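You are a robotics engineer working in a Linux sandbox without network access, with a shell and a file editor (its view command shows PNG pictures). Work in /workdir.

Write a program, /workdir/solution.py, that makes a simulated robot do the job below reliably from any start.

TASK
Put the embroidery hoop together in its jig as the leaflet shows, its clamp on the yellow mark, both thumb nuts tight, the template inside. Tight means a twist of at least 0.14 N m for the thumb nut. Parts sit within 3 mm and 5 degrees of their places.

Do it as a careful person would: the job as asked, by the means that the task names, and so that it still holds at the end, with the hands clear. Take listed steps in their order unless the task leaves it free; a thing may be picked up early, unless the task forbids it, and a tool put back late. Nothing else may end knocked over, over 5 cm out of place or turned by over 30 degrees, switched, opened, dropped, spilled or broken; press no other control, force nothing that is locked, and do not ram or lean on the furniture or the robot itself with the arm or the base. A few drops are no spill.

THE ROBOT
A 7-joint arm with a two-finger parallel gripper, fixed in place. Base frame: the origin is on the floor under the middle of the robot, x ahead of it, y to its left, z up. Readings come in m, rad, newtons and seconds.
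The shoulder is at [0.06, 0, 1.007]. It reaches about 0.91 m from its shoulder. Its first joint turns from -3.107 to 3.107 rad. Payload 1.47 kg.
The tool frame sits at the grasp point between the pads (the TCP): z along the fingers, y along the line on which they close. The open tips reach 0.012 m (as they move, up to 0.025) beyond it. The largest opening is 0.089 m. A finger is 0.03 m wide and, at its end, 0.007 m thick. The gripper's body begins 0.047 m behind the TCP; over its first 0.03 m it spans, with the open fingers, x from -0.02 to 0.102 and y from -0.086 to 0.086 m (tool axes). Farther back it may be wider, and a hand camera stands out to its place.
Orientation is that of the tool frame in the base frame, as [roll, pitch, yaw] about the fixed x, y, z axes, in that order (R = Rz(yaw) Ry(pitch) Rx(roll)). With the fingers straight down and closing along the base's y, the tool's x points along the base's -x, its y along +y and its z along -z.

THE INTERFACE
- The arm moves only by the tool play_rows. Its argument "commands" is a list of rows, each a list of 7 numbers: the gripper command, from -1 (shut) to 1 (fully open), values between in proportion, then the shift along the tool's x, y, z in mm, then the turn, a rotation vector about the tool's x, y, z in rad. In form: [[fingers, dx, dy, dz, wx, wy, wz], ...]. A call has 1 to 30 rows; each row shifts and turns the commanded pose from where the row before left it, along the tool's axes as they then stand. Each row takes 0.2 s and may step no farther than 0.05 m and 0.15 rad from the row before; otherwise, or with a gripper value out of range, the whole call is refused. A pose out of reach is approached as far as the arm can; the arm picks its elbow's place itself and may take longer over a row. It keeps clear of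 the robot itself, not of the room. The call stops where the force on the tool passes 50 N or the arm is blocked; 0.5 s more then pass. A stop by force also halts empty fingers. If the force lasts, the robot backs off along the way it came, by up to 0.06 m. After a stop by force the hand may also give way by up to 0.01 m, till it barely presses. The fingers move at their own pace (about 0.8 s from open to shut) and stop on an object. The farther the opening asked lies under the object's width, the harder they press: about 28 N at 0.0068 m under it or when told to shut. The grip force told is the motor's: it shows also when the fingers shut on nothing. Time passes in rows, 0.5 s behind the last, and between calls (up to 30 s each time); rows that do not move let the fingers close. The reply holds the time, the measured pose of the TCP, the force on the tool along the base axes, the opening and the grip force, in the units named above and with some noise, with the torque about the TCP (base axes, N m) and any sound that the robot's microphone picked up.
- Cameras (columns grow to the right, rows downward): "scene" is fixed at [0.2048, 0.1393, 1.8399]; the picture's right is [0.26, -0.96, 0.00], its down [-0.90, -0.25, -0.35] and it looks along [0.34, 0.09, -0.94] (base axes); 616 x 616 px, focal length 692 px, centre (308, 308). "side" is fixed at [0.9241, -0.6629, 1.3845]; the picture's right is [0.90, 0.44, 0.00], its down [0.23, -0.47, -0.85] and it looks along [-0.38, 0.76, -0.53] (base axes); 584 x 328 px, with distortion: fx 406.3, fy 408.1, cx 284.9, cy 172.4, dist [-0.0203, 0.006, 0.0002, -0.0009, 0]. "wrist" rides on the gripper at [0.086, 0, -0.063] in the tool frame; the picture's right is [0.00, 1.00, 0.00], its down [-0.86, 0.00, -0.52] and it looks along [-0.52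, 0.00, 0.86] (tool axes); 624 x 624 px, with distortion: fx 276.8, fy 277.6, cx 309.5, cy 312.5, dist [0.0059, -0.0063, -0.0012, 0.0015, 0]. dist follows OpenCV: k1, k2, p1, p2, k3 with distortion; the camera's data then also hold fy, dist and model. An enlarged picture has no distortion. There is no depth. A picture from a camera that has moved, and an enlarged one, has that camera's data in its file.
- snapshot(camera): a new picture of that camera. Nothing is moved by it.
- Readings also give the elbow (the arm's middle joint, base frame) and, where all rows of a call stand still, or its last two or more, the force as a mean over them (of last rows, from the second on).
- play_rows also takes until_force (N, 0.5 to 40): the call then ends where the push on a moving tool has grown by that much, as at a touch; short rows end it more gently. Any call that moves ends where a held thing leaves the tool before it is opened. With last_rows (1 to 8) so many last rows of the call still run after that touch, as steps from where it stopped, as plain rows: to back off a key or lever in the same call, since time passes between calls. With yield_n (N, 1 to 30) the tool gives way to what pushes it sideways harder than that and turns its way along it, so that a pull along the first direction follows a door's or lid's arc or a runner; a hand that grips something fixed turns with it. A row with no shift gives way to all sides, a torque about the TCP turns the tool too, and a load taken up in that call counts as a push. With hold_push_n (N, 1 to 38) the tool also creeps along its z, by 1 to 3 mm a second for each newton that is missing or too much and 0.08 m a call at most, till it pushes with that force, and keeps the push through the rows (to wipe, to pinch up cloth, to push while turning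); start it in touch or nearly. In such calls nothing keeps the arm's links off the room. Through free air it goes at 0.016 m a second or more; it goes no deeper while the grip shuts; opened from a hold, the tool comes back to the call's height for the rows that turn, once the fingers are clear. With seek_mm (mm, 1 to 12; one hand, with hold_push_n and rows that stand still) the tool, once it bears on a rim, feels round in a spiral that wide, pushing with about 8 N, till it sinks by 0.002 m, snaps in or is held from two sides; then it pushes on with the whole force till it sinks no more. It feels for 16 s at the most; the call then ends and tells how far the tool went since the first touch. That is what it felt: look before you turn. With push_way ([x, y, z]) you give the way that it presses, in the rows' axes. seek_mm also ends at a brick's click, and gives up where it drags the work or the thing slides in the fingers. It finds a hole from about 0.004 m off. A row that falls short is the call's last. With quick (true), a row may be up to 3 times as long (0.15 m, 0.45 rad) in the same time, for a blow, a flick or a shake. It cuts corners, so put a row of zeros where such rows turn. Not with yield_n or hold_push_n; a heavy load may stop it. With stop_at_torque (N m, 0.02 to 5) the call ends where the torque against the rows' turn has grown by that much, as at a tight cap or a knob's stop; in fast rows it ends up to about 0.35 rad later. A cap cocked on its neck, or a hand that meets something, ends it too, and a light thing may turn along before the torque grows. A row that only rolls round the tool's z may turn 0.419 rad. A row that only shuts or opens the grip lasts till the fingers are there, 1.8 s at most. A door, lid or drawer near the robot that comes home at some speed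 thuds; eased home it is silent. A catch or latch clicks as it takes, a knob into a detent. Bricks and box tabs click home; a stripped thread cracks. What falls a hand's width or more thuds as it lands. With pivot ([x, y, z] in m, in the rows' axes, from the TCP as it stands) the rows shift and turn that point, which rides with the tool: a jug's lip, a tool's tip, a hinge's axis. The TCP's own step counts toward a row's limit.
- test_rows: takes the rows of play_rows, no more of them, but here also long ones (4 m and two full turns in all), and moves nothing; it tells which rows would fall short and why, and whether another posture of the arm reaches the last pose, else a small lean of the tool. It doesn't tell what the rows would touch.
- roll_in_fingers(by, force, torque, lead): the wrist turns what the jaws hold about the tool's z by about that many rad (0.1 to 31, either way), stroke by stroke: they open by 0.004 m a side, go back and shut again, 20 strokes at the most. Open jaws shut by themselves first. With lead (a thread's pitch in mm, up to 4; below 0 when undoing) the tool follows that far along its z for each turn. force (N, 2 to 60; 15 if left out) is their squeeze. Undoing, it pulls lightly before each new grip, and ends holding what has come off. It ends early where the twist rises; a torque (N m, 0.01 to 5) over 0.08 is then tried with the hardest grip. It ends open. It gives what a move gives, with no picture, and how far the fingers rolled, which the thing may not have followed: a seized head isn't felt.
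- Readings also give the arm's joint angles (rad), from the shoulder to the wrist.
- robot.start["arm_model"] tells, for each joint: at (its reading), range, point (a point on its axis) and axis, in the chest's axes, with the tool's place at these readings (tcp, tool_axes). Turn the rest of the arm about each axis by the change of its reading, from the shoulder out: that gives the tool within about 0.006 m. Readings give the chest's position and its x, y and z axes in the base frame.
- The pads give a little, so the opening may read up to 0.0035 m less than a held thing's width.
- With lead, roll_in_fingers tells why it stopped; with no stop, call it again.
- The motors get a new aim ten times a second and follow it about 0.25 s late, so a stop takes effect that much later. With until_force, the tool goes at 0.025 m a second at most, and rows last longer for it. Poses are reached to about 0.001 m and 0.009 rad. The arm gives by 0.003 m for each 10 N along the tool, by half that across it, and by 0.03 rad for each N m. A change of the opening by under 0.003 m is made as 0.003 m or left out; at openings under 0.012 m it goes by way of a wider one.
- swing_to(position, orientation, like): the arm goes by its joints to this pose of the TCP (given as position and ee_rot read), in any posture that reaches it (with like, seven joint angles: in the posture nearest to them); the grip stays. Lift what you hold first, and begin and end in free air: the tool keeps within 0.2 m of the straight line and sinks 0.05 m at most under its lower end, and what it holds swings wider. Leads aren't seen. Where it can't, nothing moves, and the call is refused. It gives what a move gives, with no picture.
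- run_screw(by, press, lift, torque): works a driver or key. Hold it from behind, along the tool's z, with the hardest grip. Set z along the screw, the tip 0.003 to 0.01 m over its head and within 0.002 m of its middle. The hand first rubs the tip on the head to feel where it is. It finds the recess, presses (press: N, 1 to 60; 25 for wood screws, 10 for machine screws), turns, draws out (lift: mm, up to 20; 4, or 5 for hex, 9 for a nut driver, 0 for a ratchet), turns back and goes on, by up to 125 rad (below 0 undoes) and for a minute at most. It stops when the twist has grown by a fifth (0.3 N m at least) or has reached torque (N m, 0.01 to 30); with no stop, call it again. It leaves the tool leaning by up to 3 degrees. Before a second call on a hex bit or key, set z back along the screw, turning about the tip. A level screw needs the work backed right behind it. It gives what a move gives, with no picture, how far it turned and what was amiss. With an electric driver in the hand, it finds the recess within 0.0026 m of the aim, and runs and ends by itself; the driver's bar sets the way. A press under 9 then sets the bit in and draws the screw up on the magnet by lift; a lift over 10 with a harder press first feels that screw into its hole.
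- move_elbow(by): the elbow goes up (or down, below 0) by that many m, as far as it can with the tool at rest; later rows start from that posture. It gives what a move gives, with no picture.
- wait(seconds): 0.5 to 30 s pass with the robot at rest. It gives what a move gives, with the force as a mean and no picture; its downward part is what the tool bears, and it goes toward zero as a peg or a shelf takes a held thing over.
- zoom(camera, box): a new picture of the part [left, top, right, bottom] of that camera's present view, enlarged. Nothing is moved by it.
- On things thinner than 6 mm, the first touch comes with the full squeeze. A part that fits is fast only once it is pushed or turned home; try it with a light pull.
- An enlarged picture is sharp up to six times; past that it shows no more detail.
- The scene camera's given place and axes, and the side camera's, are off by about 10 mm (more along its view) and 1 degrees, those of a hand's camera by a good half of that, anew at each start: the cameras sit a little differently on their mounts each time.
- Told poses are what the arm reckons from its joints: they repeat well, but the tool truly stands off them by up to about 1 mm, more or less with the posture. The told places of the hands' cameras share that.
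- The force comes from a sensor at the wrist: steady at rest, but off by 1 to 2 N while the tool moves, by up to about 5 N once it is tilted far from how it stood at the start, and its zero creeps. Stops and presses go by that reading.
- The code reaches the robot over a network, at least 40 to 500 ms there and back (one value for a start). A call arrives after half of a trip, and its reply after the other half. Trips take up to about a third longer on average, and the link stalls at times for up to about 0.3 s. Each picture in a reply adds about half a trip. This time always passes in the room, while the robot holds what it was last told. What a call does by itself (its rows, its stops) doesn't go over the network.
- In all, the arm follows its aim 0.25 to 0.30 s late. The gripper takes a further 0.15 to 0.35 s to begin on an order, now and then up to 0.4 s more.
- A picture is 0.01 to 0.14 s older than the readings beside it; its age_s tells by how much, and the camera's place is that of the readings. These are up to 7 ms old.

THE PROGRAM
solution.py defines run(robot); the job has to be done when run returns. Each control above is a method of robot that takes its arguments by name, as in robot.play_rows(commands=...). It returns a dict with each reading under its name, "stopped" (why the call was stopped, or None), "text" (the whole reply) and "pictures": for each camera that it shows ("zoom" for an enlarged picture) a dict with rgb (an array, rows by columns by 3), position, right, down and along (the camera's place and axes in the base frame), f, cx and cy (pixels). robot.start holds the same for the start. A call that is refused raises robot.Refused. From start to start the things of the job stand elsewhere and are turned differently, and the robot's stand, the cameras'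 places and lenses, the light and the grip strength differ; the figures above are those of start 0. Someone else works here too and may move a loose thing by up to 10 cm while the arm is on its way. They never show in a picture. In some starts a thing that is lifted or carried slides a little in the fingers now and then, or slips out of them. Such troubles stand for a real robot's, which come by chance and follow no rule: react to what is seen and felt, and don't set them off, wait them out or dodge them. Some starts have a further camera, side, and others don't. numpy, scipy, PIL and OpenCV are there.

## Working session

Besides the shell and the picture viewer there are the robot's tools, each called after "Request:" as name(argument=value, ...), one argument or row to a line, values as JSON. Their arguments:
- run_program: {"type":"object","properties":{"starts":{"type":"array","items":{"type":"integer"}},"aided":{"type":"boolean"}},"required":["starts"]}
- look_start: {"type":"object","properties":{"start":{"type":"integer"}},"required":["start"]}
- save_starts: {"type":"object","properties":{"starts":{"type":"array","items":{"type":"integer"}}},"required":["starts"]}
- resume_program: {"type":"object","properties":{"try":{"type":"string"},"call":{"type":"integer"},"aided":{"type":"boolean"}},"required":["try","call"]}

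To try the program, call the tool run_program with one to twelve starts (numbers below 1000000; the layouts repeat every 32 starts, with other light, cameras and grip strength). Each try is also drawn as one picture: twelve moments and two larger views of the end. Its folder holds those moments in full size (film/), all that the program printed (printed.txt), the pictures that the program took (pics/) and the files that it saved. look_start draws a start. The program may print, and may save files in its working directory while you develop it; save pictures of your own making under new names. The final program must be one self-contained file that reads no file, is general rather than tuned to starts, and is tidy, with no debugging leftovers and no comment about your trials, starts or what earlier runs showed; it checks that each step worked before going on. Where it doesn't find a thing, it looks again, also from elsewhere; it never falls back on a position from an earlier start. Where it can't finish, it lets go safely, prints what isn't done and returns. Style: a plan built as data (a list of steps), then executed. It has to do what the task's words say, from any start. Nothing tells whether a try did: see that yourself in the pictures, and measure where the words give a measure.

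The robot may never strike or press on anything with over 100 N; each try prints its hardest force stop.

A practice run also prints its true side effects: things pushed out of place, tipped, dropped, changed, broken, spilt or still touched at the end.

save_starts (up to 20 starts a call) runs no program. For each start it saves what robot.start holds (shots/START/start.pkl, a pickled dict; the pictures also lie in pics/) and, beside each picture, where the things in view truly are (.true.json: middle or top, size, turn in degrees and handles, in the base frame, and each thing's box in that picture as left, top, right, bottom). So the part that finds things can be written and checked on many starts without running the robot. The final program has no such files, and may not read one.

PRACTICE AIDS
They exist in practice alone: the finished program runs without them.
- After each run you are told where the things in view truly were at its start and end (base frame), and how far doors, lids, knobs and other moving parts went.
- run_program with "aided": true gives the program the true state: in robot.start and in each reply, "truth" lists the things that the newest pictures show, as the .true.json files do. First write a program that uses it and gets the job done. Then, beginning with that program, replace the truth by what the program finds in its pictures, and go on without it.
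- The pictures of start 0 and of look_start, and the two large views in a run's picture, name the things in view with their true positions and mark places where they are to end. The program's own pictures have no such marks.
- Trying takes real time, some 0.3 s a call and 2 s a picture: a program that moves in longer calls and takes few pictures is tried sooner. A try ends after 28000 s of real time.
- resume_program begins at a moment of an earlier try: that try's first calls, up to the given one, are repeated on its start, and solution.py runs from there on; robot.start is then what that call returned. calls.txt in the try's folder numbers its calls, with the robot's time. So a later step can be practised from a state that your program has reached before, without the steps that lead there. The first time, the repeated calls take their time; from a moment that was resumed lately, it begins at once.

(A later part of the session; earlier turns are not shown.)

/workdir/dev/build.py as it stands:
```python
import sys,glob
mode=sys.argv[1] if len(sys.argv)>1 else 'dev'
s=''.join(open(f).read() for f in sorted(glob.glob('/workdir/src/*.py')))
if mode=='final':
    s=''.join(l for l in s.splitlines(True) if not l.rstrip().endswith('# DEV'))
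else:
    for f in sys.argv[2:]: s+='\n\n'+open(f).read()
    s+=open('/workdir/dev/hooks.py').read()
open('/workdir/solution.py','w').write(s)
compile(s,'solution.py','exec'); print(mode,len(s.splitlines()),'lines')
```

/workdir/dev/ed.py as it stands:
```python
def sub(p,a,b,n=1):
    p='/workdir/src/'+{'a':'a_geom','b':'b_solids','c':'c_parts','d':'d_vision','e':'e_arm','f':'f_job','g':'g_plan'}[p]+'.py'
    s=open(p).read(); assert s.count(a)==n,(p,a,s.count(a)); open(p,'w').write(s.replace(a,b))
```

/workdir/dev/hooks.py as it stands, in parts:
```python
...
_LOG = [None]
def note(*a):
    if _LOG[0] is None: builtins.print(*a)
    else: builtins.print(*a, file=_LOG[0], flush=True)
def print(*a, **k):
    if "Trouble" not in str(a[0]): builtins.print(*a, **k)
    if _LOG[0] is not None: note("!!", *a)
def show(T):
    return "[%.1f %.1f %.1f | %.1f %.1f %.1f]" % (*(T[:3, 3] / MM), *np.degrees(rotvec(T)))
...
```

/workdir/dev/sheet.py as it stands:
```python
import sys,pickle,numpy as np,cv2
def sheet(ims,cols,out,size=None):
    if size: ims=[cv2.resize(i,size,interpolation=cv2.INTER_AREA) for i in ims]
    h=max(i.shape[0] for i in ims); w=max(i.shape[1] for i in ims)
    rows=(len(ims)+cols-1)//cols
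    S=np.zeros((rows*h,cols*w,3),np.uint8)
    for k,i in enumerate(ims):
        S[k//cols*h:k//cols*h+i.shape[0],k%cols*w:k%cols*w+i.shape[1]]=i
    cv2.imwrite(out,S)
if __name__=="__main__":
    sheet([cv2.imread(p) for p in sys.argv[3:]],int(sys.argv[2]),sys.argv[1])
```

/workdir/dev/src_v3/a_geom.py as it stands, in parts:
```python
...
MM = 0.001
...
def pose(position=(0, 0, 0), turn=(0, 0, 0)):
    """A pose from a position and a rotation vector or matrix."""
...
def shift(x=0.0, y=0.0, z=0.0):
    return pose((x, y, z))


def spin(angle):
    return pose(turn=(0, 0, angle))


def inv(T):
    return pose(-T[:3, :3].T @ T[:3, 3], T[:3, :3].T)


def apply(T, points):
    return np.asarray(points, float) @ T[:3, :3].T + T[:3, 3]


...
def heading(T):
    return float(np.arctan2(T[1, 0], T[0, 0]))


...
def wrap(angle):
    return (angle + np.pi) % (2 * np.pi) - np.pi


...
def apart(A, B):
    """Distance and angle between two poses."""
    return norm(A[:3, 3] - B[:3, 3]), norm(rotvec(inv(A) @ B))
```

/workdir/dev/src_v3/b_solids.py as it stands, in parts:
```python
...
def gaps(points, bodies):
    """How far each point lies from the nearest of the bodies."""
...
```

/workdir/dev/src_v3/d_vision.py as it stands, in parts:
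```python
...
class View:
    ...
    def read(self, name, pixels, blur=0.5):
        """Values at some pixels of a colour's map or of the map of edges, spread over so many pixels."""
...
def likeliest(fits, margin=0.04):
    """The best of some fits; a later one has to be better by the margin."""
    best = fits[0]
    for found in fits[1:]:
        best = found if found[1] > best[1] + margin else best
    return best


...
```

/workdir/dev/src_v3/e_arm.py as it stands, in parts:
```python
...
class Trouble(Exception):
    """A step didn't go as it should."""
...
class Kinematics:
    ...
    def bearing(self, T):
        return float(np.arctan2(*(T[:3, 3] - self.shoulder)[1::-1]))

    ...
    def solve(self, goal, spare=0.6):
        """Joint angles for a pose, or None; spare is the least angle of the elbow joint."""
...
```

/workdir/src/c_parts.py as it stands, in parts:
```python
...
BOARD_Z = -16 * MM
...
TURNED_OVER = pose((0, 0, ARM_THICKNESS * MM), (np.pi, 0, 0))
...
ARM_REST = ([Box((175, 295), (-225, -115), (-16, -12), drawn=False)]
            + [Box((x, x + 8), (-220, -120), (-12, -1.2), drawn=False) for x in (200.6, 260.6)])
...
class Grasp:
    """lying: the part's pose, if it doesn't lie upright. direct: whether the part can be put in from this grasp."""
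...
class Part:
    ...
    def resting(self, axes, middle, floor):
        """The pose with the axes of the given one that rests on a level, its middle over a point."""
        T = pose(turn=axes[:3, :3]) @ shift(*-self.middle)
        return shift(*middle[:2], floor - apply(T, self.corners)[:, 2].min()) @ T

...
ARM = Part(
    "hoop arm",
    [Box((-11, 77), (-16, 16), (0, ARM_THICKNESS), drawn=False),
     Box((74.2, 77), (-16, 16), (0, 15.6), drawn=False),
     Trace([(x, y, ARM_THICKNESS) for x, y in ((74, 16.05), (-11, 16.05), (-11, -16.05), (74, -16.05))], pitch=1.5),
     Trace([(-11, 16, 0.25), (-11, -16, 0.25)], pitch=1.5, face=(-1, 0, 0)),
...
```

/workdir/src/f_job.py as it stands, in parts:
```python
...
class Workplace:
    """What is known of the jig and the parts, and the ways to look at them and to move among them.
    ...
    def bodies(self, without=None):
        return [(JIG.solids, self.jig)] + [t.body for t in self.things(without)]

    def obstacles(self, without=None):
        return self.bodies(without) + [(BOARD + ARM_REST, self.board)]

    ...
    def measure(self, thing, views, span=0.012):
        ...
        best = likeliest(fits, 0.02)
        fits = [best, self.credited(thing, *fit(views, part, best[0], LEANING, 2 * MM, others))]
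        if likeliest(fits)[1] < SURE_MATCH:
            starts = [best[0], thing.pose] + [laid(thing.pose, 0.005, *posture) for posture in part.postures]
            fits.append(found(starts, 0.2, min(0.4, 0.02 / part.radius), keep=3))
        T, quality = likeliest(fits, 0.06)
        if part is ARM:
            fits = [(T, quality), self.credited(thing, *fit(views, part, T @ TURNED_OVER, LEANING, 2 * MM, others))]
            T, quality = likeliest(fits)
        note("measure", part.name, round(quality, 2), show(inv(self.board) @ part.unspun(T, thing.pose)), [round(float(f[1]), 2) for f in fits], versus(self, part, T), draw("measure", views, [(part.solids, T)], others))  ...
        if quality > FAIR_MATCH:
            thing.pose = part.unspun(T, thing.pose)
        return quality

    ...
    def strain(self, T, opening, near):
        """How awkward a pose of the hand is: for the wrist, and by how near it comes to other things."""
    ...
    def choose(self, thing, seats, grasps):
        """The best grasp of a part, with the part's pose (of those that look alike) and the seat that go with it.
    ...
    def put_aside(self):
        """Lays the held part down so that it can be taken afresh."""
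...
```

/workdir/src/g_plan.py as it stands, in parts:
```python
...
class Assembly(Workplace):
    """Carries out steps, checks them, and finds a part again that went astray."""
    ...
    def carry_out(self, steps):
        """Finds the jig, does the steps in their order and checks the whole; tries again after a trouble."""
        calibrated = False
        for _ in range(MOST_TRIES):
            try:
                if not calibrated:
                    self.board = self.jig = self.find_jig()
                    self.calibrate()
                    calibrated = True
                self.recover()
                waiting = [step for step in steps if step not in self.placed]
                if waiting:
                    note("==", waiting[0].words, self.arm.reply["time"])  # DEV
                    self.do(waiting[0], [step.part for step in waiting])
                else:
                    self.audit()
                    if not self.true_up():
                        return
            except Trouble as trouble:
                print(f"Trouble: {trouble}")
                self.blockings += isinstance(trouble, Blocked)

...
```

View /workdir/dev/s1.png

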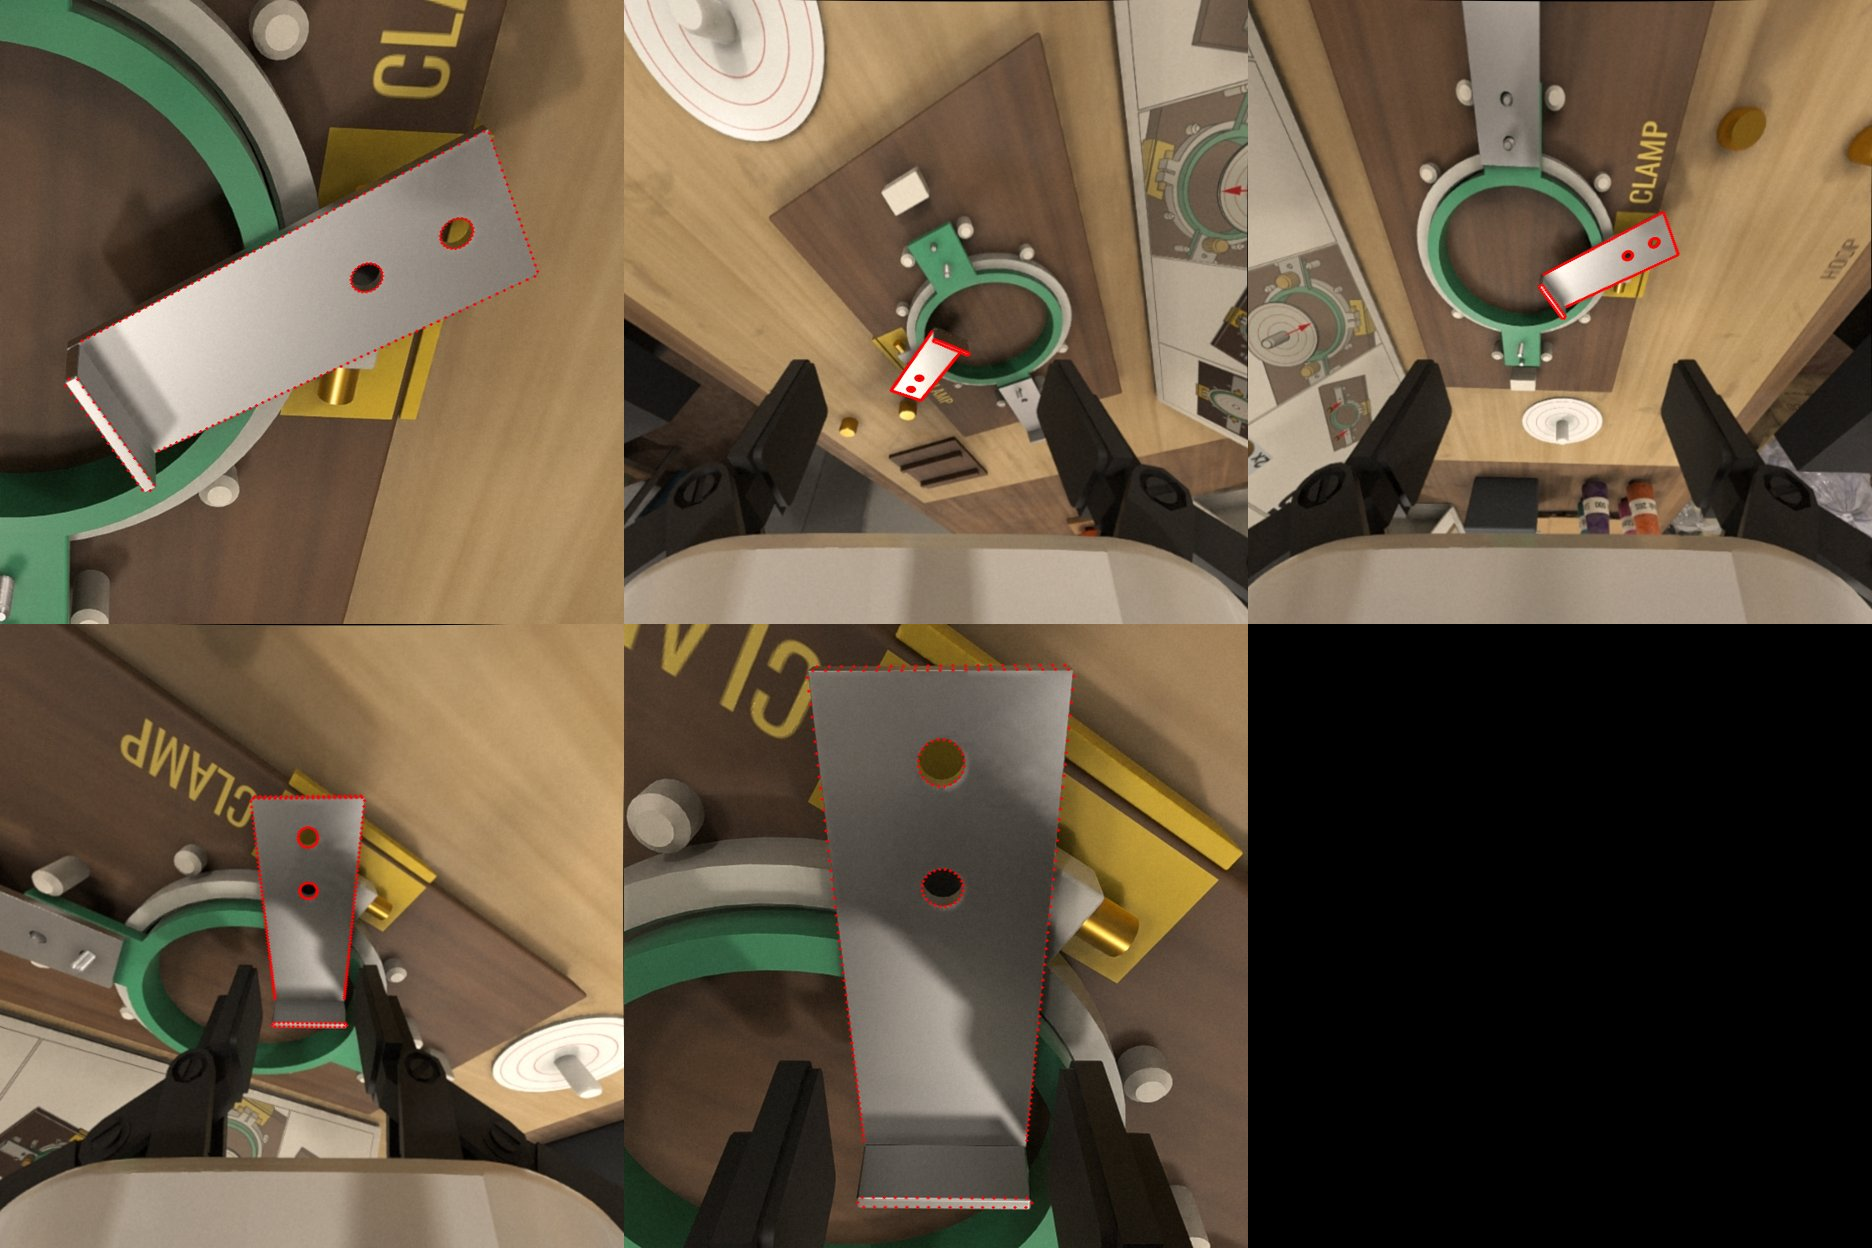

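```bash
cd /workdir && python - <<'E'
import sys; sys.path.insert(0,'/workdir/dev')
from ed import sub
sub('f','''            T, quality = likeliest(fits)
        note("measure"''','''            T, quality = likeliest(fits, 0.08)
        note("measure"''')
sub('g','''            except Trouble as trouble:
                print(f"Trouble: {trouble}")
                self.blockings''','''            except (Trouble, ValueError) as trouble:
                print(f"Trouble: {trouble}")
                note(traceback.format_exc() if isinstance(trouble, ValueError) else "", end="")  # DEV
                self.blockings''')
s=open('/workdir/dev/hooks.py').read()
s=s.replace('''def note(*a):
    if _LOG[0] is None: builtins.print(*a)
    else: builtins.print(*a, file=_LOG[0], flush=True)''','''def note(*a, **k):
    if _LOG[0] is None: builtins.print(*a, **k)
    else: builtins.print(*a, file=_LOG[0], flush=True, **k)''')
open('/workdir/dev/hooks.py','w').write(s)
E
cat > dev/torture4.py <<'E'
# ---- practice only: lay the arms down upside down or on their side
MOST_TRIES = 40
_plan0, _pick0, _choose0 = plan, Workplace.pick, Workplace.choose
def plan(): return _plan0()[:4]
SCRIPT = {2: ["top", "turn", None, None], 3: ["side", None, "drag", "side2", "drag", None]}
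def _pick(self, thing, seats):
    script = SCRIPT.get(len(self.placed), [])
    kind = script.pop(0) if thing.part is ARM and script else None
    if kind is None: return _pick0(self, thing, seats)
    note("-- forced", kind)
    rng = np.random.default_rng(int(self.arm.reply["time"] * 100))
    keep = ARM.grasps
    on_top = pose((0, 0, 1.6 * MM), (0, -0.145, 0)) @ TURNED_OVER
    if kind == "drag":
        ARM.grasps = []
        try: return _pick0(self, thing, seats)
        finally: ARM.grasps = keep
    if kind == "top":
        options = [(Grasp(41, 0, -9, -np.pi / 2, 32, -0.45, play=10, direct=False), pose(turn=(0, -1.68, 0)))]
    elif kind == "turn":
        options = [(Grasp(60, 0, 1.5, s * np.pi / 2, 32, 0, play=10, lying=on_top, direct=False), on_top) for s in (1, -1)]
    else:
        options = [(Grasp(75.5, s * 8, 4.0, (s < 0) * np.pi, 3, -0.4, play=14, direct=False), pose(turn=(s * np.pi / 2, 0, 0))) for s in (1, -1)]
    ARM.grasps = [g for g, _ in options]
    try:
        grasp, _, _ = self.choose(thing, [], ARM.grasps)
        if grasp is None:
            note("-- not possible"); ARM.grasps = keep
            return _pick0(self, thing, seats)
        ARM.grasps = [grasp]
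        _pick0(self, thing, [])
    finally: ARM.grasps = keep
    lying = next(L for g, L in options if g is grasp)
    near = self.obstacles()
    places = [self.board @ ARM.resting(spin(t) @ lying, (x, y), BOARD_Z) for x in np.arange(-0.2, 0.15, 0.04) for y in (-0.15, -0.185, -0.215) for t in np.arange(0, 6.2, np.pi / 6)]
    def cost(T):
        free = gaps(apply(T @ shift(z=3 * MM), ARM.points), self.bodies() + [(ARM_REST, self.board)]).min()
        above = shift(z=0.005) @ T @ inv(self.grip)
        wish = 3 * abs(wrap(heading(T) - self.kinematics.bearing(T) - np.pi)) if kind == "turn" else 0.1 * apart(self.arm.aim, above)[1]
        return self.strain(above, self.arm.opening + 0.008, near) + 100 * max(0, 0.035 - free) + wish + 0.2 * rng.random()
    T = min(places, key=cost)
    note("-- lay", round(cost(T), 2), show(inv(self.board) @ T))
    self.free_place = lambda thing: T @ inv(self.grip)
    try: self.put_aside()
    finally: del self.free_place
    raise Trouble("laid down on purpose")
Workplace.pick = _pick
Assembly.true_up = lambda self: False
E
python dev/build.py dev dev/torture4.py
```

```text
dev 2072 lines
```

Request:
run_program(
  starts=[44,39],
  aided=true,
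)

```text
start 44: the program ran to its end; ended at 631 s after 353 calls; force stops 0; side effects: hoop arm0 is still touched; picture: runs/021_start44/film.png
truly, at the start (base frame, m): outer ring middle [0.407, 0.115, 0.751], turned 112.0 degrees; inner ring middle [0.627, -0.495, 0.761], turned 3.0 degrees; hoop arm middle [0.354, -0.395, 0.769], turned -90.0 degrees; hoop arm middle [0.416, -0.395, 0.769], turned -90.0 degrees; centring template middle [0.655, 0.122, 0.76], turned -96.0 degrees; thumb nut middle [0.41, -0.111, 0.754], turned 113.0 degrees; thumb nut middle [0.391, -0.252, 0.754], turned 115.0 degrees; purple banded cone middle [0.443, 0.277, 0.787], turned -150.0 degrees; orange banded cone middle [0.365, 0.277, 0.787], turned 70.0 degrees; order label middle [0.565, 0.325, 0.815], turned -90.0 degrees; teal banded cone middle [0.443, 0.355, 0.787], turned 140.0 degrees; pink banded cone middle [0.365, 0.355, 0.787], turned 0.0 degrees; label feeder middle [0.591, 0.325, 0.777], turned -90.0 degrees; order carton right wall middle [0.455, 0.495, 0.744], turned to 2.0 degrees (shut 90.0, open 0.0); order carton right bottom flap middle [0.36, 0.495, 0.744], turned to -0.0 degrees (shut 90.0, open 0.0); order carton back wall middle [0.455, 0.525, 0.751], turned to 178.0 degrees (shut 90.0, open 0.0)
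truly, at the end (base frame, m): outer ring middle [0.548, -0.16, 0.767], turned -90.0 degrees; inner ring middle [0.556, -0.16, 0.777], turned 90.0 degrees; hoop arm middle [0.434, -0.121, 1.038], turned -18.0 degrees; hoop arm middle [0.556, -0.268, 0.787], turned -90.0 degrees; centring template middle [0.655, 0.122, 0.76], turned -96.0 degrees; thumb nut middle [0.41, -0.111, 0.754], turned 113.0 degrees; thumb nut middle [0.391, -0.252, 0.754], turned 115.0 degrees; hoop jig middle [0.553, -0.16, 0.763], turned -90.0 degrees; hoop board middle [0.585, -0.16, 0.743], turned -90.0 degrees; leaflet middle [0.784, -0.16, 0.879], turned -90.0 degrees; arm rest middle [0.385, -0.395, 0.753], turned -90.0 degrees
truly, parts that move: order carton right wall turns from 90 (shut) to 0 (open) degrees: 2 at the start, 2 to 2 on the way, 2 at the end; order carton right bottom flap turns from 90 (shut) to 0 (open) degrees: -0 at the start, -0 to -0 on the way, -0 at the end; order carton back wall turns from 90 (shut) to 0 (open) degrees: 178 at the start, 178 to 178 on the way, 178 at the end; order carton right top flap turns from 90 (shut) to 0 (open) degrees: -0 at the start, -0 to -0 on the way, -0 at the end
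Not done: the left arm on its ear
calls 354 cpu 118

start 39: the program ran to its end; ended at 4269 s after 1491 calls; force stops 0; side effects: none; picture: runs/021_start39/film.png
truly, at the start (base frame, m): outer ring middle [0.224, 0.446, 0.751], turned 144.0 degrees; inner ring middle [0.714, 0.119, 0.761], turned -53.0 degrees; hoop arm middle [0.53, 0.042, 0.769], turned -45.0 degrees; hoop arm middle [0.573, 0.085, 0.769], turned -45.0 degrees; centring template middle [0.32, 0.575, 0.76], turned 47.0 degrees; thumb nut middle [0.25, 0.276, 0.754], turned -116.0 degrees; thumb nut middle [0.475, 0.2, 0.754], turned 123.0 degrees; hoop jig middle [0.504, 0.348, 0.763], turned -45.0 degrees; hoop board middle [0.527, 0.371, 0.743], turned -45.0 degrees; leaflet middle [0.667, 0.512, 0.879], turned -45.0 degrees; purple banded cone middle [0.118, 0.58, 0.787], turned -105.0 degrees
truly, at the end (base frame, m): outer ring middle [0.501, 0.344, 0.767], turned -45.0 degrees; inner ring middle [0.506, 0.35, 0.777], turned -45.0 degrees; hoop arm middle [0.431, 0.162, 0.762], turned 15.0 degrees; hoop arm middle [0.583, 0.275, 0.787], turned -45.0 degrees; centring template middle [0.32, 0.575, 0.76], turned 47.0 degrees; thumb nut middle [0.25, 0.276, 0.754], turned -116.0 degrees; thumb nut middle [0.475, 0.2, 0.754], turned 123.0 degrees; hoop jig middle [0.504, 0.348, 0.763], turned -45.0 degrees; hoop board middle [0.527, 0.371, 0.743], turned -45.0 degrees; arm rest middle [0.552, 0.064, 0.753], turned -45.0 degrees
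truly, parts that move: order carton right wall turns from 90 (shut) to 0 (open) degrees: 2 at the start, 2 to 2 on the way, 2 at the end; order carton right bottom flap turns from 90 (shut) to 0 (open) degrees: -0 at the start, -0 to -0 on the way, -0 at the end; order carton back bottom flap turns from 90 (shut) to 0 (open) degrees: 0 at the start, 0 to 0 on the way, 0 at the end; order carton back wall turns from 90 (shut) to 0 (open) degrees: 178 at the start, 178 to 178 on the way, 178 at the end; order carton back top flap turns from 90 (shut) to 0 (open) degrees: 0 at the start, 0 to 0 on the way, 0 at the end; order carton right top flap turns from 90 (shut) to 0 (open) degrees: -0 at the start, -0 to -0 on the way, -0 at the end
Not done: the left arm on its ear
calls 1492 cpu 2691
```

```bash
cd /workdir; sed -n '28,200p' runs/021_start44/log.txt | grep -v "^base\|^check\|^jig again" | cut -c1-230
```

```text
above [0.3 0.3 14.0 | 0.0 -0.2 0.1]
lowered [0.0 0.7 6.4 | 0.0 -0.0 0.1] False [0.2, -0.4, -0.7] [0.07, 0.08, -0.01]
== the right arm on its ear 180.6
-- forced top
-- not possible
choose hoop arm 2.01 [41.0 0.0 16.7 | 180.0 0.0 0.0] rolls 0.72 1.06
measure hoop arm 0.98 [201.8 -138.5 -1.1 | -0.0 0.0 -0.0] [0.98, 0.95] #117 err 0 tilt 0/0 ov16
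measure hoop arm 0.99 [201.7 -138.5 -0.9 | 0.0 0.1 -0.0] [0.99, 0.92] #122 err 0 tilt 0/0 ov17
shut hoop arm 0.0317 27.7 [0.0, -0.2, -0.2] [-0.5 -0.4 -0.3 | 0.1 0.1 -0.3]
grip hoop arm [0.94] change [0.2 0.2 0.0 | 0.2 0.1 0.2] w 0.0317 ov18
grip hoop arm [0.96] change [0.1 0.0 0.1 | -0.1 0.1 -0.0] w 0.0317 ov19
above [-0.2 0.2 14.8 | 0.1 0.2 0.0]
lowered [0.4 -0.1 2.0 | 0.1 0.2 0.0] True [0.0, -0.3, -0.2] [0.0, 0.0, 0.0]
lowered [0.4 -0.3 0.5 | 0.0 0.1 0.0] False [-3.8, 0.1, 2.5] [0.04, 0.07, 0.03]
== the left arm on its ear 236.3
-- forced side
choose hoop arm 21.69 [75.5 17.4 31.9 | 114.7 114.7 -23.2] rolls -0.95 False
choose hoop arm 21.69 [75.5 17.4 31.9 | 114.7 114.7 -23.2] rolls -0.95 False
measure hoop arm 0.99 [202.1 -200.2 -1.1 | -0.0 0.0 -0.0] [0.99, 0.99] #157 err 0 tilt 0/0 ov23
measure hoop arm 0.97 [202.0 -200.0 -1.0 | -0.1 0.0 -0.0] [0.97, 0.96] #162 err 0 tilt 0/0 ov24
shut hoop arm 0.0029 24.6 [-0.5, -1.5, -0.2] [0.2 -0.2 -0.3 | 0.0 0.0 -0.1]
grip hoop arm [0.99] change [0.0 0.3 -0.0 | -0.2 -0.2 -0.1] w 0.0029 ov25
-- lay 1.37 [56.6 -209.6 0.0 | 80.9 46.7 46.7]
!! Trouble: laid down on purpose
measure hoop arm 0.99 [93.0 -225.4 -6.8 | 109.6 136.9 27.2] [0.83, 0.99] #184 err 0 tilt 162/162 ov26
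== the left arm on its ear 290.0
choose hoop arm 26.34 [84.8 0.0 -20.6 | 0.0 -34.1 -0.0] rolls -0.66 False
measure hoop arm 1.0 [92.6 -225.2 -6.9 | 109.8 136.8 27.2] [1.0, 0.82] #190 err 1 tilt 162/162 ov27
measure hoop arm 0.96 [92.7 -225.8 -7.0 | 109.8 136.8 27.3] [0.96, 0.12] #195 err 1 tilt 162/162 ov28
shut hoop arm 0.032 28.1 [0.4, -1.4, -1.1] [0.2 0.3 -0.5 | 0.2 0.1 0.1]
grip hoop arm [0.97] change [0.4 -0.4 0.2 | -0.3 0.1 0.5] w 0.032 ov29
place 0.65 2.55 [-120.2 -215.4 -5.3 | -78.6 -45.3 -98.6] [ 0.8128 -0.5974  0.      3.3601 -1.6448  1.1407  2.7262]
!! Trouble: a pose is out of reach
place 0.31 2.55 [-120.2 -215.4 -5.3 | -78.6 -45.3 -98.6] [ 0.8128 -0.5974  0.      3.3601 -1.6448  1.1407  2.7262]
!! Trouble: a pose is out of reach
place 0.76 2.55 [-120.2 -215.4 -5.3 | -78.6 -45.3 -98.6] [ 0.8128 -0.5974  0.      3.3601 -1.6448  1.1407  2.7262]
!! Trouble: a pose is out of reach
place 0.34 2.55 [-120.2 -215.4 -5.3 | -78.6 -45.3 -98.6] [ 0.8128 -0.5974  0.      3.3601 -1.6448  1.1407  2.7262]
!! Trouble: a pose is out of reach
place 0.76 2.55 [-120.2 -215.4 -5.3 | -78.6 -45.3 -98.6] [ 0.8128 -0.5974  0.      3.3601 -1.6448  1.1407  2.7262]
!! Trouble: a pose is out of reach
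place 0.34 2.55 [-120.2 -215.4 -5.3 | -78.6 -45.3 -98.6] [ 0.8128 -0.5974  0.      3.3601 -1.6448  1.1407  2.7262]
!! Trouble: a pose is out of reach
place 0.76 2.55 [-120.2 -215.4 -5.3 | -78.6 -45.3 -98.6] [ 0.8128 -0.5974  0.      3.3601 -1.6448  1.1407  2.7262]
!! Trouble: a pose is out of reach
place 0.34 2.55 [-120.2 -215.4 -5.3 | -78.6 -45.3 -98.6] [ 0.8128 -0.5974  0.      3.3601 -1.6448  1.1407  2.7262]
!! Trouble: a pose is out of reach
place 0.76 2.55 [-120.2 -215.4 -5.3 | -78.6 -45.3 -98.6] [ 0.8128 -0.5974  0.      3.3601 -1.6448  1.1407  2.7262]
!! Trouble: a pose is out of reach
place 0.34 2.55 [-120.2 -215.4 -5.3 | -78.6 -45.3 -98.6] [ 0.8128 -0.5974  0.      3.3601 -1.6448  1.1407  2.7262]
!! Trouble: a pose is out of reach
place 0.76 2.55 [-120.2 -215.4 -5.3 | -78.6 -45.3 -98.6] [ 0.8128 -0.5974  0.      3.3601 -1.6448  1.1407  2.7262]
!! Trouble: a pose is out of reach
place 0.34 2.55 [-120.2 -215.4 -5.3 | -78.6 -45.3 -98.6] [ 0.8128 -0.5974  0.      3.3601 -1.6448  1.1407  2.7262]
!! Trouble: a pose is out of reach
place 0.76 2.55 [-120.2 -215.4 -5.3 | -78.6 -45.3 -98.6] [ 0.8128 -0.5974  0.      3.3601 -1.6448  1.1407  2.7262]
!! Trouble: a pose is out of reach
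place 0.34 2.55 [-120.2 -215.4 -5.3 | -78.6 -45.3 -98.6] [ 0.8128 -0.5974  0.      3.3601 -1.6448  1.1407  2.7262]
!! Trouble: a pose is out of reach
place 0.76 2.55 [-120.2 -215.4 -5.3 | -78.6 -45.3 -98.6] [ 0.8128 -0.5974  0.      3.3601 -1.6448  1.1407  2.7262]
!! Trouble: a pose is out of reach
place 0.34 2.55 [-120.2 -215.4 -5.3 | -78.6 -45.3 -98.6] [ 0.8128 -0.5974  0.      3.3601 -1.6448  1.1407  2.7262]
!! Trouble: a pose is out of reach
place 0.76 2.55 [-120.2 -215.4 -5.3 | -78.6 -45.3 -98.6] [ 0.8128 -0.5974  0.      3.3601 -1.6448  1.1407  2.7262]
!! Trouble: a pose is out of reach
place 0.34 2.55 [-120.2 -215.4 -5.3 | -78.6 -45.3 -98.6] [ 0.8128 -0.5974  0.      3.3601 -1.6448  1.1407  2.7262]
!! Trouble: a pose is out of reach
place 0.76 2.55 [-120.2 -215.4 -5.3 | -78.6 -45.3 -98.6] [ 0.8128 -0.5974  0.      3.3601 -1.6448  1.1407  2.7262]
!! Trouble: a pose is out of reach
place 0.34 2.55 [-120.2 -215.4 -5.3 | -78.6 -45.3 -98.6] [ 0.8128 -0.5974  0.      3.3601 -1.6448  1.1407  2.7262]
!! Trouble: a pose is out of reach
place 0.76 2.55 [-120.2 -215.4 -5.3 | -78.6 -45.3 -98.6] [ 0.8128 -0.5974  0.      3.3601 -1.6448  1.1407  2.7262]
!! Trouble: a pose is out of reach
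place 0.34 2.55 [-120.2 -215.4 -5.3 | -78.6 -45.3 -98.6] [ 0.8128 -0.5974  0.      3.3601 -1.6448  1.1407  2.7262]
!! Trouble: a pose is out of reach
place 0.76 2.55 [-120.2 -215.4 -5.3 | -78.6 -45.3 -98.6] [ 0.8128 -0.5974  0.      3.3601 -1.6448  1.1407  2.7262]
!! Trouble: a pose is out of reach
place 0.34 2.55 [-120.2 -215.4 -5.3 | -78.6 -45.3 -98.6] [ 0.8128 -0.5974  0.      3.3601 -1.6448  1.1407  2.7262]
!! Trouble: a pose is out of reach
place 0.76 2.55 [-120.2 -215.4 -5.3 | -78.6 -45.3 -98.6] [ 0.8128 -0.5974  0.      3.3601 -1.6448  1.1407  2.7262]
!! Trouble: a pose is out of reach
place 0.34 2.55 [-120.2 -215.4 -5.3 | -78.6 -45.3 -98.6] [ 0.8128 -0.5974  0.      3.3601 -1.6448  1.1407  2.7262]
!! Trouble: a pose is out of reach
place 0.76 2.55 [-120.2 -215.4 -5.3 | -78.6 -45.3 -98.6] [ 0.8128 -0.5974  0.      3.3601 -1.6448  1.1407  2.7262]
!! Trouble: a pose is out of reach
place 0.34 2.55 [-120.2 -215.4 -5.3 | -78.6 -45.3 -98.6] [ 0.8128 -0.5974  0.      3.3601 -1.6448  1.1407  2.7262]
!! Trouble: a pose is out of reach
place 0.76 2.55 [-120.2 -215.4 -5.3 | -78.6 -45.3 -98.6] [ 0.8128 -0.5974  0.      3.3601 -1.6448  1.1407  2.7262]
!! Trouble: a pose is out of reach
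place 0.34 2.55 [-120.2 -215.4 -5.3 | -78.6 -45.3 -98.6] [ 0.8128 -0.5974  0.      3.3601 -1.6448  1.1407  2.7262]
!! Trouble: a pose is out of reach
place 0.76 2.55 [-120.2 -215.4 -5.3 | -78.6 -45.3 -98.6] [ 0.8128 -0.5974  0.      3.3601 -1.6448  1.1407  2.7262]
!! Trouble: a pose is out of reach
place 0.34 2.55 [-120.2 -215.4 -5.3 | -78.6 -45.3 -98.6] [ 0.8128 -0.5974  0.      3.3601 -1.6448  1.1407  2.7262]
!! Trouble: a pose is out of reach
place 0.76 2.55 [-120.2 -215.4 -5.3 | -78.6 -45.3 -98.6] [ 0.8128 -0.5974  0.      3.3601 -1.6448  1.1407  2.7262]
!! Trouble: a pose is out of reach
place 0.34 2.55 [-120.2 -215.4 -5.3 | -78.6 -45.3 -98.6] [ 0.8128 -0.5974  0.      3.3601 -1.6448  1.1407  2.7262]
!! Trouble: a pose is out of reach
place 0.76 2.55 [-120.2 -215.4 -5.3 | -78.6 -45.3 -98.6] [ 0.8128 -0.5974  0.      3.3601 -1.6448  1.1407  2.7262]
!! Trouble: a pose is out of reach
place 0.34 2.55 [-120.2 -215.4 -5.3 | -78.6 -45.3 -98.6] [ 0.8128 -0.5974  0.      3.3601 -1.6448  1.1407  2.7262]
!! Trouble: a pose is out of reach
place 0.76 2.55 [-120.2 -215.4 -5.3 | -78.6 -45.3 -98.6] [ 0.8128 -0.5974  0.      3.3601 -1.6448  1.1407  2.7262]
!! Trouble: a pose is out of reach
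!! Not done: the left arm on its ear
!! calls 354 cpu 118
```

```bash
cd /workdir && sed -n '28,150p' runs/021_start39/log.txt | grep -v "^base\|^check\|^jig again" | cut -c1-200; wc -l runs/021_start39/log.txt
```

```text
measure outer ring 0.82 [-38.3 -15.7 9.0 | 4.7 6.0 14.7] [0.82, 0.8] #107 err 0 tilt 8/7 ov11
shut outer ring 0.0241 22.3 [-0.1, -0.2, 0.6] [0.1 0.4 -0.0 | -0.2 0.1 -0.3]
grip outer ring [0.91] change [-0.3 -0.1 -0.2 | -0.0 -0.1 0.2] w 0.0241 ov12
grip outer ring [0.82, 0.82, 0.82] change [-0.0 -0.1 -0.0 | 0.0 0.0 -0.0] w 0.0241 ov13
above [-0.2 0.6 12.8 | 0.0 -0.1 -0.0]
lowered [1.0 0.6 -0.1 | 0.2 0.1 -0.0] True [0.2, 0.3, 0.6] [-0.06, 0.02, -0.01]
== the inner ring in the outer ring 221.0
choose inner ring 1.21 [19.0 -52.2 30.4 | 177.3 31.3 0.0] rolls 0.73 1.05
measure inner ring 0.9 [310.8 -16.8 -15.8 | 0.1 0.0 -8.4] [0.9, 0.89] #145 err 0 tilt 0/0 ov17
measure inner ring 0.95 [311.0 -16.6 -15.8 | 0.1 -0.0 -8.5] [0.95, 0.95] #150 err 0 tilt 0/0 ov18
shut inner ring 0.0088 22.1 [-0.1, -0.2, 0.1] [0.2 -0.3 -0.7 | -0.0 -0.1 0.3]
grip inner ring [0.97] change [-0.3 0.3 -0.1 | 0.0 0.0 0.2] w 0.0088 ov19
grip inner ring [0.94] change [0.1 -0.1 0.1 | -0.2 -0.1 -0.0] w 0.0088 ov20
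above [-0.3 0.0 14.0 | 0.1 -0.0 0.1]
lowered [-0.2 0.2 6.9 | 0.1 -0.0 0.1] False [0.0, 0.5, -0.5] [-0.12, 0.03, 0.0]
== the right arm on its ear 262.3
-- forced top
-- not possible
choose hoop arm 1.81 [41.0 0.0 16.7 | 0.0 180.0 0.0] rolls -2.21 -1.89
measure hoop arm 0.94 [201.8 -139.6 -1.2 | 0.0 -0.0 -0.0] [0.94, 0.93] #180 err 1 tilt 0/0 ov24
measure hoop arm 0.96 [202.1 -139.6 -1.0 | -0.0 -0.0 -0.0] [0.96, 0.89] #185 err 1 tilt 0/0 ov25
shut hoop arm 0.0316 22.6 [0.3, 0.4, 0.6] [0.1 0.2 -0.0 | -0.2 0.0 0.2]
grip hoop arm [0.95] change [-0.0 0.2 -0.0 | -0.0 -0.1 -0.1] w 0.0316 ov26
grip hoop arm [0.92] change [0.0 0.0 -0.0 | -0.1 -0.0 0.0] w 0.0316 ov27
above [-0.1 0.6 15.9 | 0.2 0.0 0.2]
lowered [0.5 0.6 0.2 | 0.1 -0.1 0.1] False [-0.5, -0.1, 2.6] [-0.07, -0.01, -0.02]
== the left arm on its ear 308.0
-- forced side
choose hoop arm 21.66 [75.5 17.4 31.9 | 114.7 114.7 -23.2] rolls -0.74 False
choose hoop arm 21.66 [75.5 17.4 31.9 | 114.7 114.7 -23.2] rolls -0.74 False
measure hoop arm 0.97 [201.3 -201.9 -1.1 | -0.0 0.0 0.1] [0.97, 0.98] #217 err 1 tilt 0/0 ov31
measure hoop arm 0.96 [201.6 -201.7 -1.1 | -0.0 0.0 -0.1] [0.96, 0.9] #222 err 1 tilt 0/0 ov32
shut hoop arm 0.0029 19.1 [0.2, 0.7, 0.3] [-0.3 0.2 -0.9 | -0.0 -0.2 -0.1]
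grip hoop arm [0.98] change [0.6 0.4 0.1 | -0.3 -0.4 0.2] w 0.0029 ov33
-- lay 1.34 [56.6 -209.6 0.0 | 80.9 46.7 46.7]
!! Trouble: laid down on purpose
measure hoop arm 0.4 [56.4 -210.6 -6.2 | -6.5 -4.0 60.0] [0.4, 0.43] #245 err 9 tilt 7/90 ov34
measure hoop arm 0.5 [87.6 -154.0 -5.5 | 9.2 -15.7 -119.1] [0.5, 0.53] #246 err 12 tilt 15/90 ov35
measure hoop arm 0.69 [-175.0 -302.0 21.0 | -6.5 -20.3 9.0] [0.69, 0.42] #247 err 255 tilt 21/90 ov36
measure hoop arm 0.47 [-139.9 -313.2 2.3 | 0.3 -20.5 -178.6] [0.47, 0.53] #248 err 282 tilt 13/90 ov37
== the left arm on its ear 360.2
choose hoop arm 1.06 [41.0 0.0 16.7 | 0.0 180.0 0.0] rolls -1.49 1.65
measure hoop arm 0.0 [-181.4 -290.8 21.0 | -8.1 -19.7 -0.1] [0.0, 0.0] #253 err 258 tilt 21/90 ov38
!! Trouble: the hoop arm isn't where it was seen
measure hoop arm 0.53 [-416.8 -308.8 -7.7 | 86.7 0.1 -0.3] [0.53, 0.19] #261 err 482 tilt 87/90 ov39
measure hoop arm 0.51 [-323.9 -308.3 3.6 | 13.5 116.8 -123.9] [0.51, 0.38] #262 err 455 tilt 87/90 ov40
measure hoop arm 0.56 [-356.8 -308.9 -7.8 | 86.8 -0.1 0.1] [0.56, 0.54] #263 err 424 tilt 87/90 ov41
measure hoop arm 0.55 [-281.2 -308.7 -7.5 | 0.1 -123.6 130.5] [0.55, 0.5] #264 err 415 tilt 87/90 ov42
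== the left arm on its ear 422.9
-- forced drag
drag 2.159659377496245 [-24.  14.   0.] [-323.8 -316.9 32.4 | 69.1 166.2 0.0]
!! Trouble: the fingers don't get round the hoop arm
measure hoop arm 0.4 [-459.4 -307.2 -7.6 | 1.8 -117.7 134.4] [0.4, 0.03] #279 err 587 tilt 82/90 ov43
measure hoop arm 0.31 [-483.8 -307.7 -12.2 | 82.3 -9.6 10.8] [0.31, 0.1] #280 err 547 tilt 83/90 ov44
measure hoop arm 0.2 [-455.5 -301.7 10.8 | 3.3 116.7 -133.6] [0.2, 0.24] #281 err 582 tilt 82/90 ov45
measure hoop arm 0.31 [-479.6 -303.6 -2.9 | 81.7 -12.6 14.4] [0.31, 0.31] #282 err 542 tilt 82/90 ov46
measure hoop arm 0.25 [-464.4 -342.6 12.8 | -2.0 -20.5 41.6] [0.25, 0.25] #289 err 542 tilt 20/90 ov47
measure hoop arm 0.24 [-428.7 -305.7 24.9 | 21.8 8.1 -135.0] [0.24, 0.24] #290 err 552 tilt 18/90 ov48
measure hoop arm 0.81 [-299.7 74.7 -12.9 | -19.0 -16.9 -78.7] [0.81, 0.67] #291 err 405 tilt 23/0 ov49
== the left arm on its ear 544.6
-- forced side2
choose hoop arm 24.12 [75.5 17.4 31.9 | 114.7 114.7 -23.2] rolls 1.91 False
choose hoop arm 24.12 [75.5 17.4 31.9 | 114.7 114.7 -23.2] rolls 1.91 False
measure hoop arm 0.42 [-308.0 2.6 -0.0 | 69.2 69.4 69.4] [0.42, 0.4] #297 err 410 tilt 90/0 ov50
!! Trouble: the hoop arm isn't where it was seen
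measure hoop arm 0.21 [-286.9 73.8 -16.0 | 0.0 -0.0 -42.5] [0.21, 0.16] #306 err 375 tilt 0/0 ov51
measure hoop arm 0.23 [-266.1 -6.1 -0.0 | 69.6 68.8 68.8] [0.23, 0.21] #307 err 367 tilt 90/0 ov52
measure hoop arm 0.34 [-326.4 47.4 -0.0 | -75.2 9.1 -16.7] [0.34, 0.29] #308 err 403 tilt 75/0 ov53
measure hoop arm 0.27 [-277.8 66.1 -21.9 | 0.0 0.0 -94.6] [0.27, 0.23] #309 err 392 tilt 0/0 ov54
measure hoop arm 0.2 [-266.1 13.9 12.0 | 34.3 8.3 137.3] [0.2, 0.21] #315 err 394 tilt 27/0 ov55
measure hoop arm 0.26 [-289.9 68.9 -15.8 | -1.1 -2.3 -82.9] [0.26, 0.27] #316 err 397 tilt 2/0 ov56
measure hoop arm 0.31 [-252.4 84.0 40.5 | 88.4 -32.8 -79.5] [0.31, 0.32] #317 err 363 tilt 85/0 ov57
measure hoop arm 0.27 [-248.1 54.4 -16.0 | -0.0 -0.0 165.2] [0.27, 0.22] #318 err 394 tilt 0/0 ov58
== the left arm on its ear 697.0
survey hoop arm 0.5 [-292.5 70.0 -1.2 | 0.0 0.0 -45.0]
-- forced drag
drag 0.11596027637437947 [20. 20.  0.] [-269.2 46.7 25.7 | 109.7 142.7 0.0]
!! Trouble: the fingers don't get round the hoop arm
measure hoop arm 0.25 [-308.8 65.5 0.0 | 83.5 -39.7 -39.6] [0.25, 0.3] #360 err 404 tilt 90/0 ov66
measure hoop arm 0.26 [-315.9 59.5 -15.7 | -11.8 -3.2 -45.4] [0.26, 0.25] #361 err 403 tilt 12/0 ov67
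measure hoop arm 0.27 [-329.4 37.8 -15.8 | -9.9 -4.9 -8.3] [0.27, 0.27] #362 err 408 tilt 11/0 ov68
measure hoop arm 0.25 [-309.6 -12.1 -0.0 | -89.8 -7.6 7.6] [0.25, 0.31] #363 err 387 tilt 90/0 ov69
measure hoop arm 0.29 [-273.2 -11.1 -0.0 | -29.0 -110.8 110.8] [0.29, 0.25] #371 err 415 tilt 90/0 ov70
measure hoop arm 0.28 [-247.6 -8.4 -0.0 | 26.1 -112.8 -112.8] [0.28, 0.28] #372 err 390 tilt 90/0 ov71
measure hoop arm 0.24 [-293.0 -20.9 -16.0 | -0.0 0.0 41.2] [0.24, 0.17] #373 err 377 tilt 0/0 ov72
measure hoop arm 0.23 [-286.2 77.2 -16.0 | 0.0 0.0 -48.0] [0.23, 0.16] #374 err 377 tilt 0/0 ov73
== the left arm on its ear 862.0
survey hoop arm 0.51 [-332.5 22.5 -1.2 | 0.0 0.0 45.0]
choose hoop arm 1.13 [41.0 0.0 16.7 | 0.0 180.0 0.0] rolls -1.99 1.65
measure hoop arm 0.31 [-334.9 47.4 -6.0 | 82.9 41.5 41.5] [0.31, 0.21] #403 err 423 tilt 90/0 ov81
!! Trouble: the hoop arm isn't where it was seen
measure hoop arm 0.27 [-314.4 61.9 -5.1 | 58.6 -54.7 -70.9] [0.27, 0.26] #412 err 428 tilt 74/0 ov82
measure hoop arm 0.24 [-295.8 71.4 -0.0 | 85.7 -32.5 -32.5] [0.24, 0.22] #413 err 387 tilt 90/0 ov83
measure hoop arm 0.3 [-310.0 63.4 -1.4 | 58.2 -44.7 -64.6] [0.3, 0.24] #414 err 418 tilt 69/0 ov84
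measure hoop arm 0.23 [-328.6 45.0 -0.0 | 83.6 -39.5 -39.5] [0.23, 0.22] #415 err 423 tilt 90/0 ov85
measure hoop arm 0.23 [-296.1 69.5 0.0 | -82.6 42.2 -42.2] [0.23, 0.26] #423 err 382 tilt 90/0 ov86
measure hoop arm 0.27 [-320.4 55.4 -11.3 | -10.5 0.3 -39.6] [0.27, 0.26] #424 err 405 tilt 10/0 ov87
measure hoop arm 0.29 [-328.5 45.5 -0.1 | 87.8 -23.0 -23.0] [0.29, 0.28] #425 err 413 tilt 90/0 ov88
measure hoop arm 0.24 [-239.5 14.5 -22.0 | -0.0 0.0 122.3] [0.24, 0.19] #426 err 369 tilt 0/0 ov89
600 runs/021_start39/log.txt
```

```bash
cd /workdir
python dev/sheet.py dev/s1.png 1 runs/021_start39/ov_034.jpg runs/021_start39/ov_036.jpg runs/021_start39/ov_049.jpg
```

```text
(no output)
```

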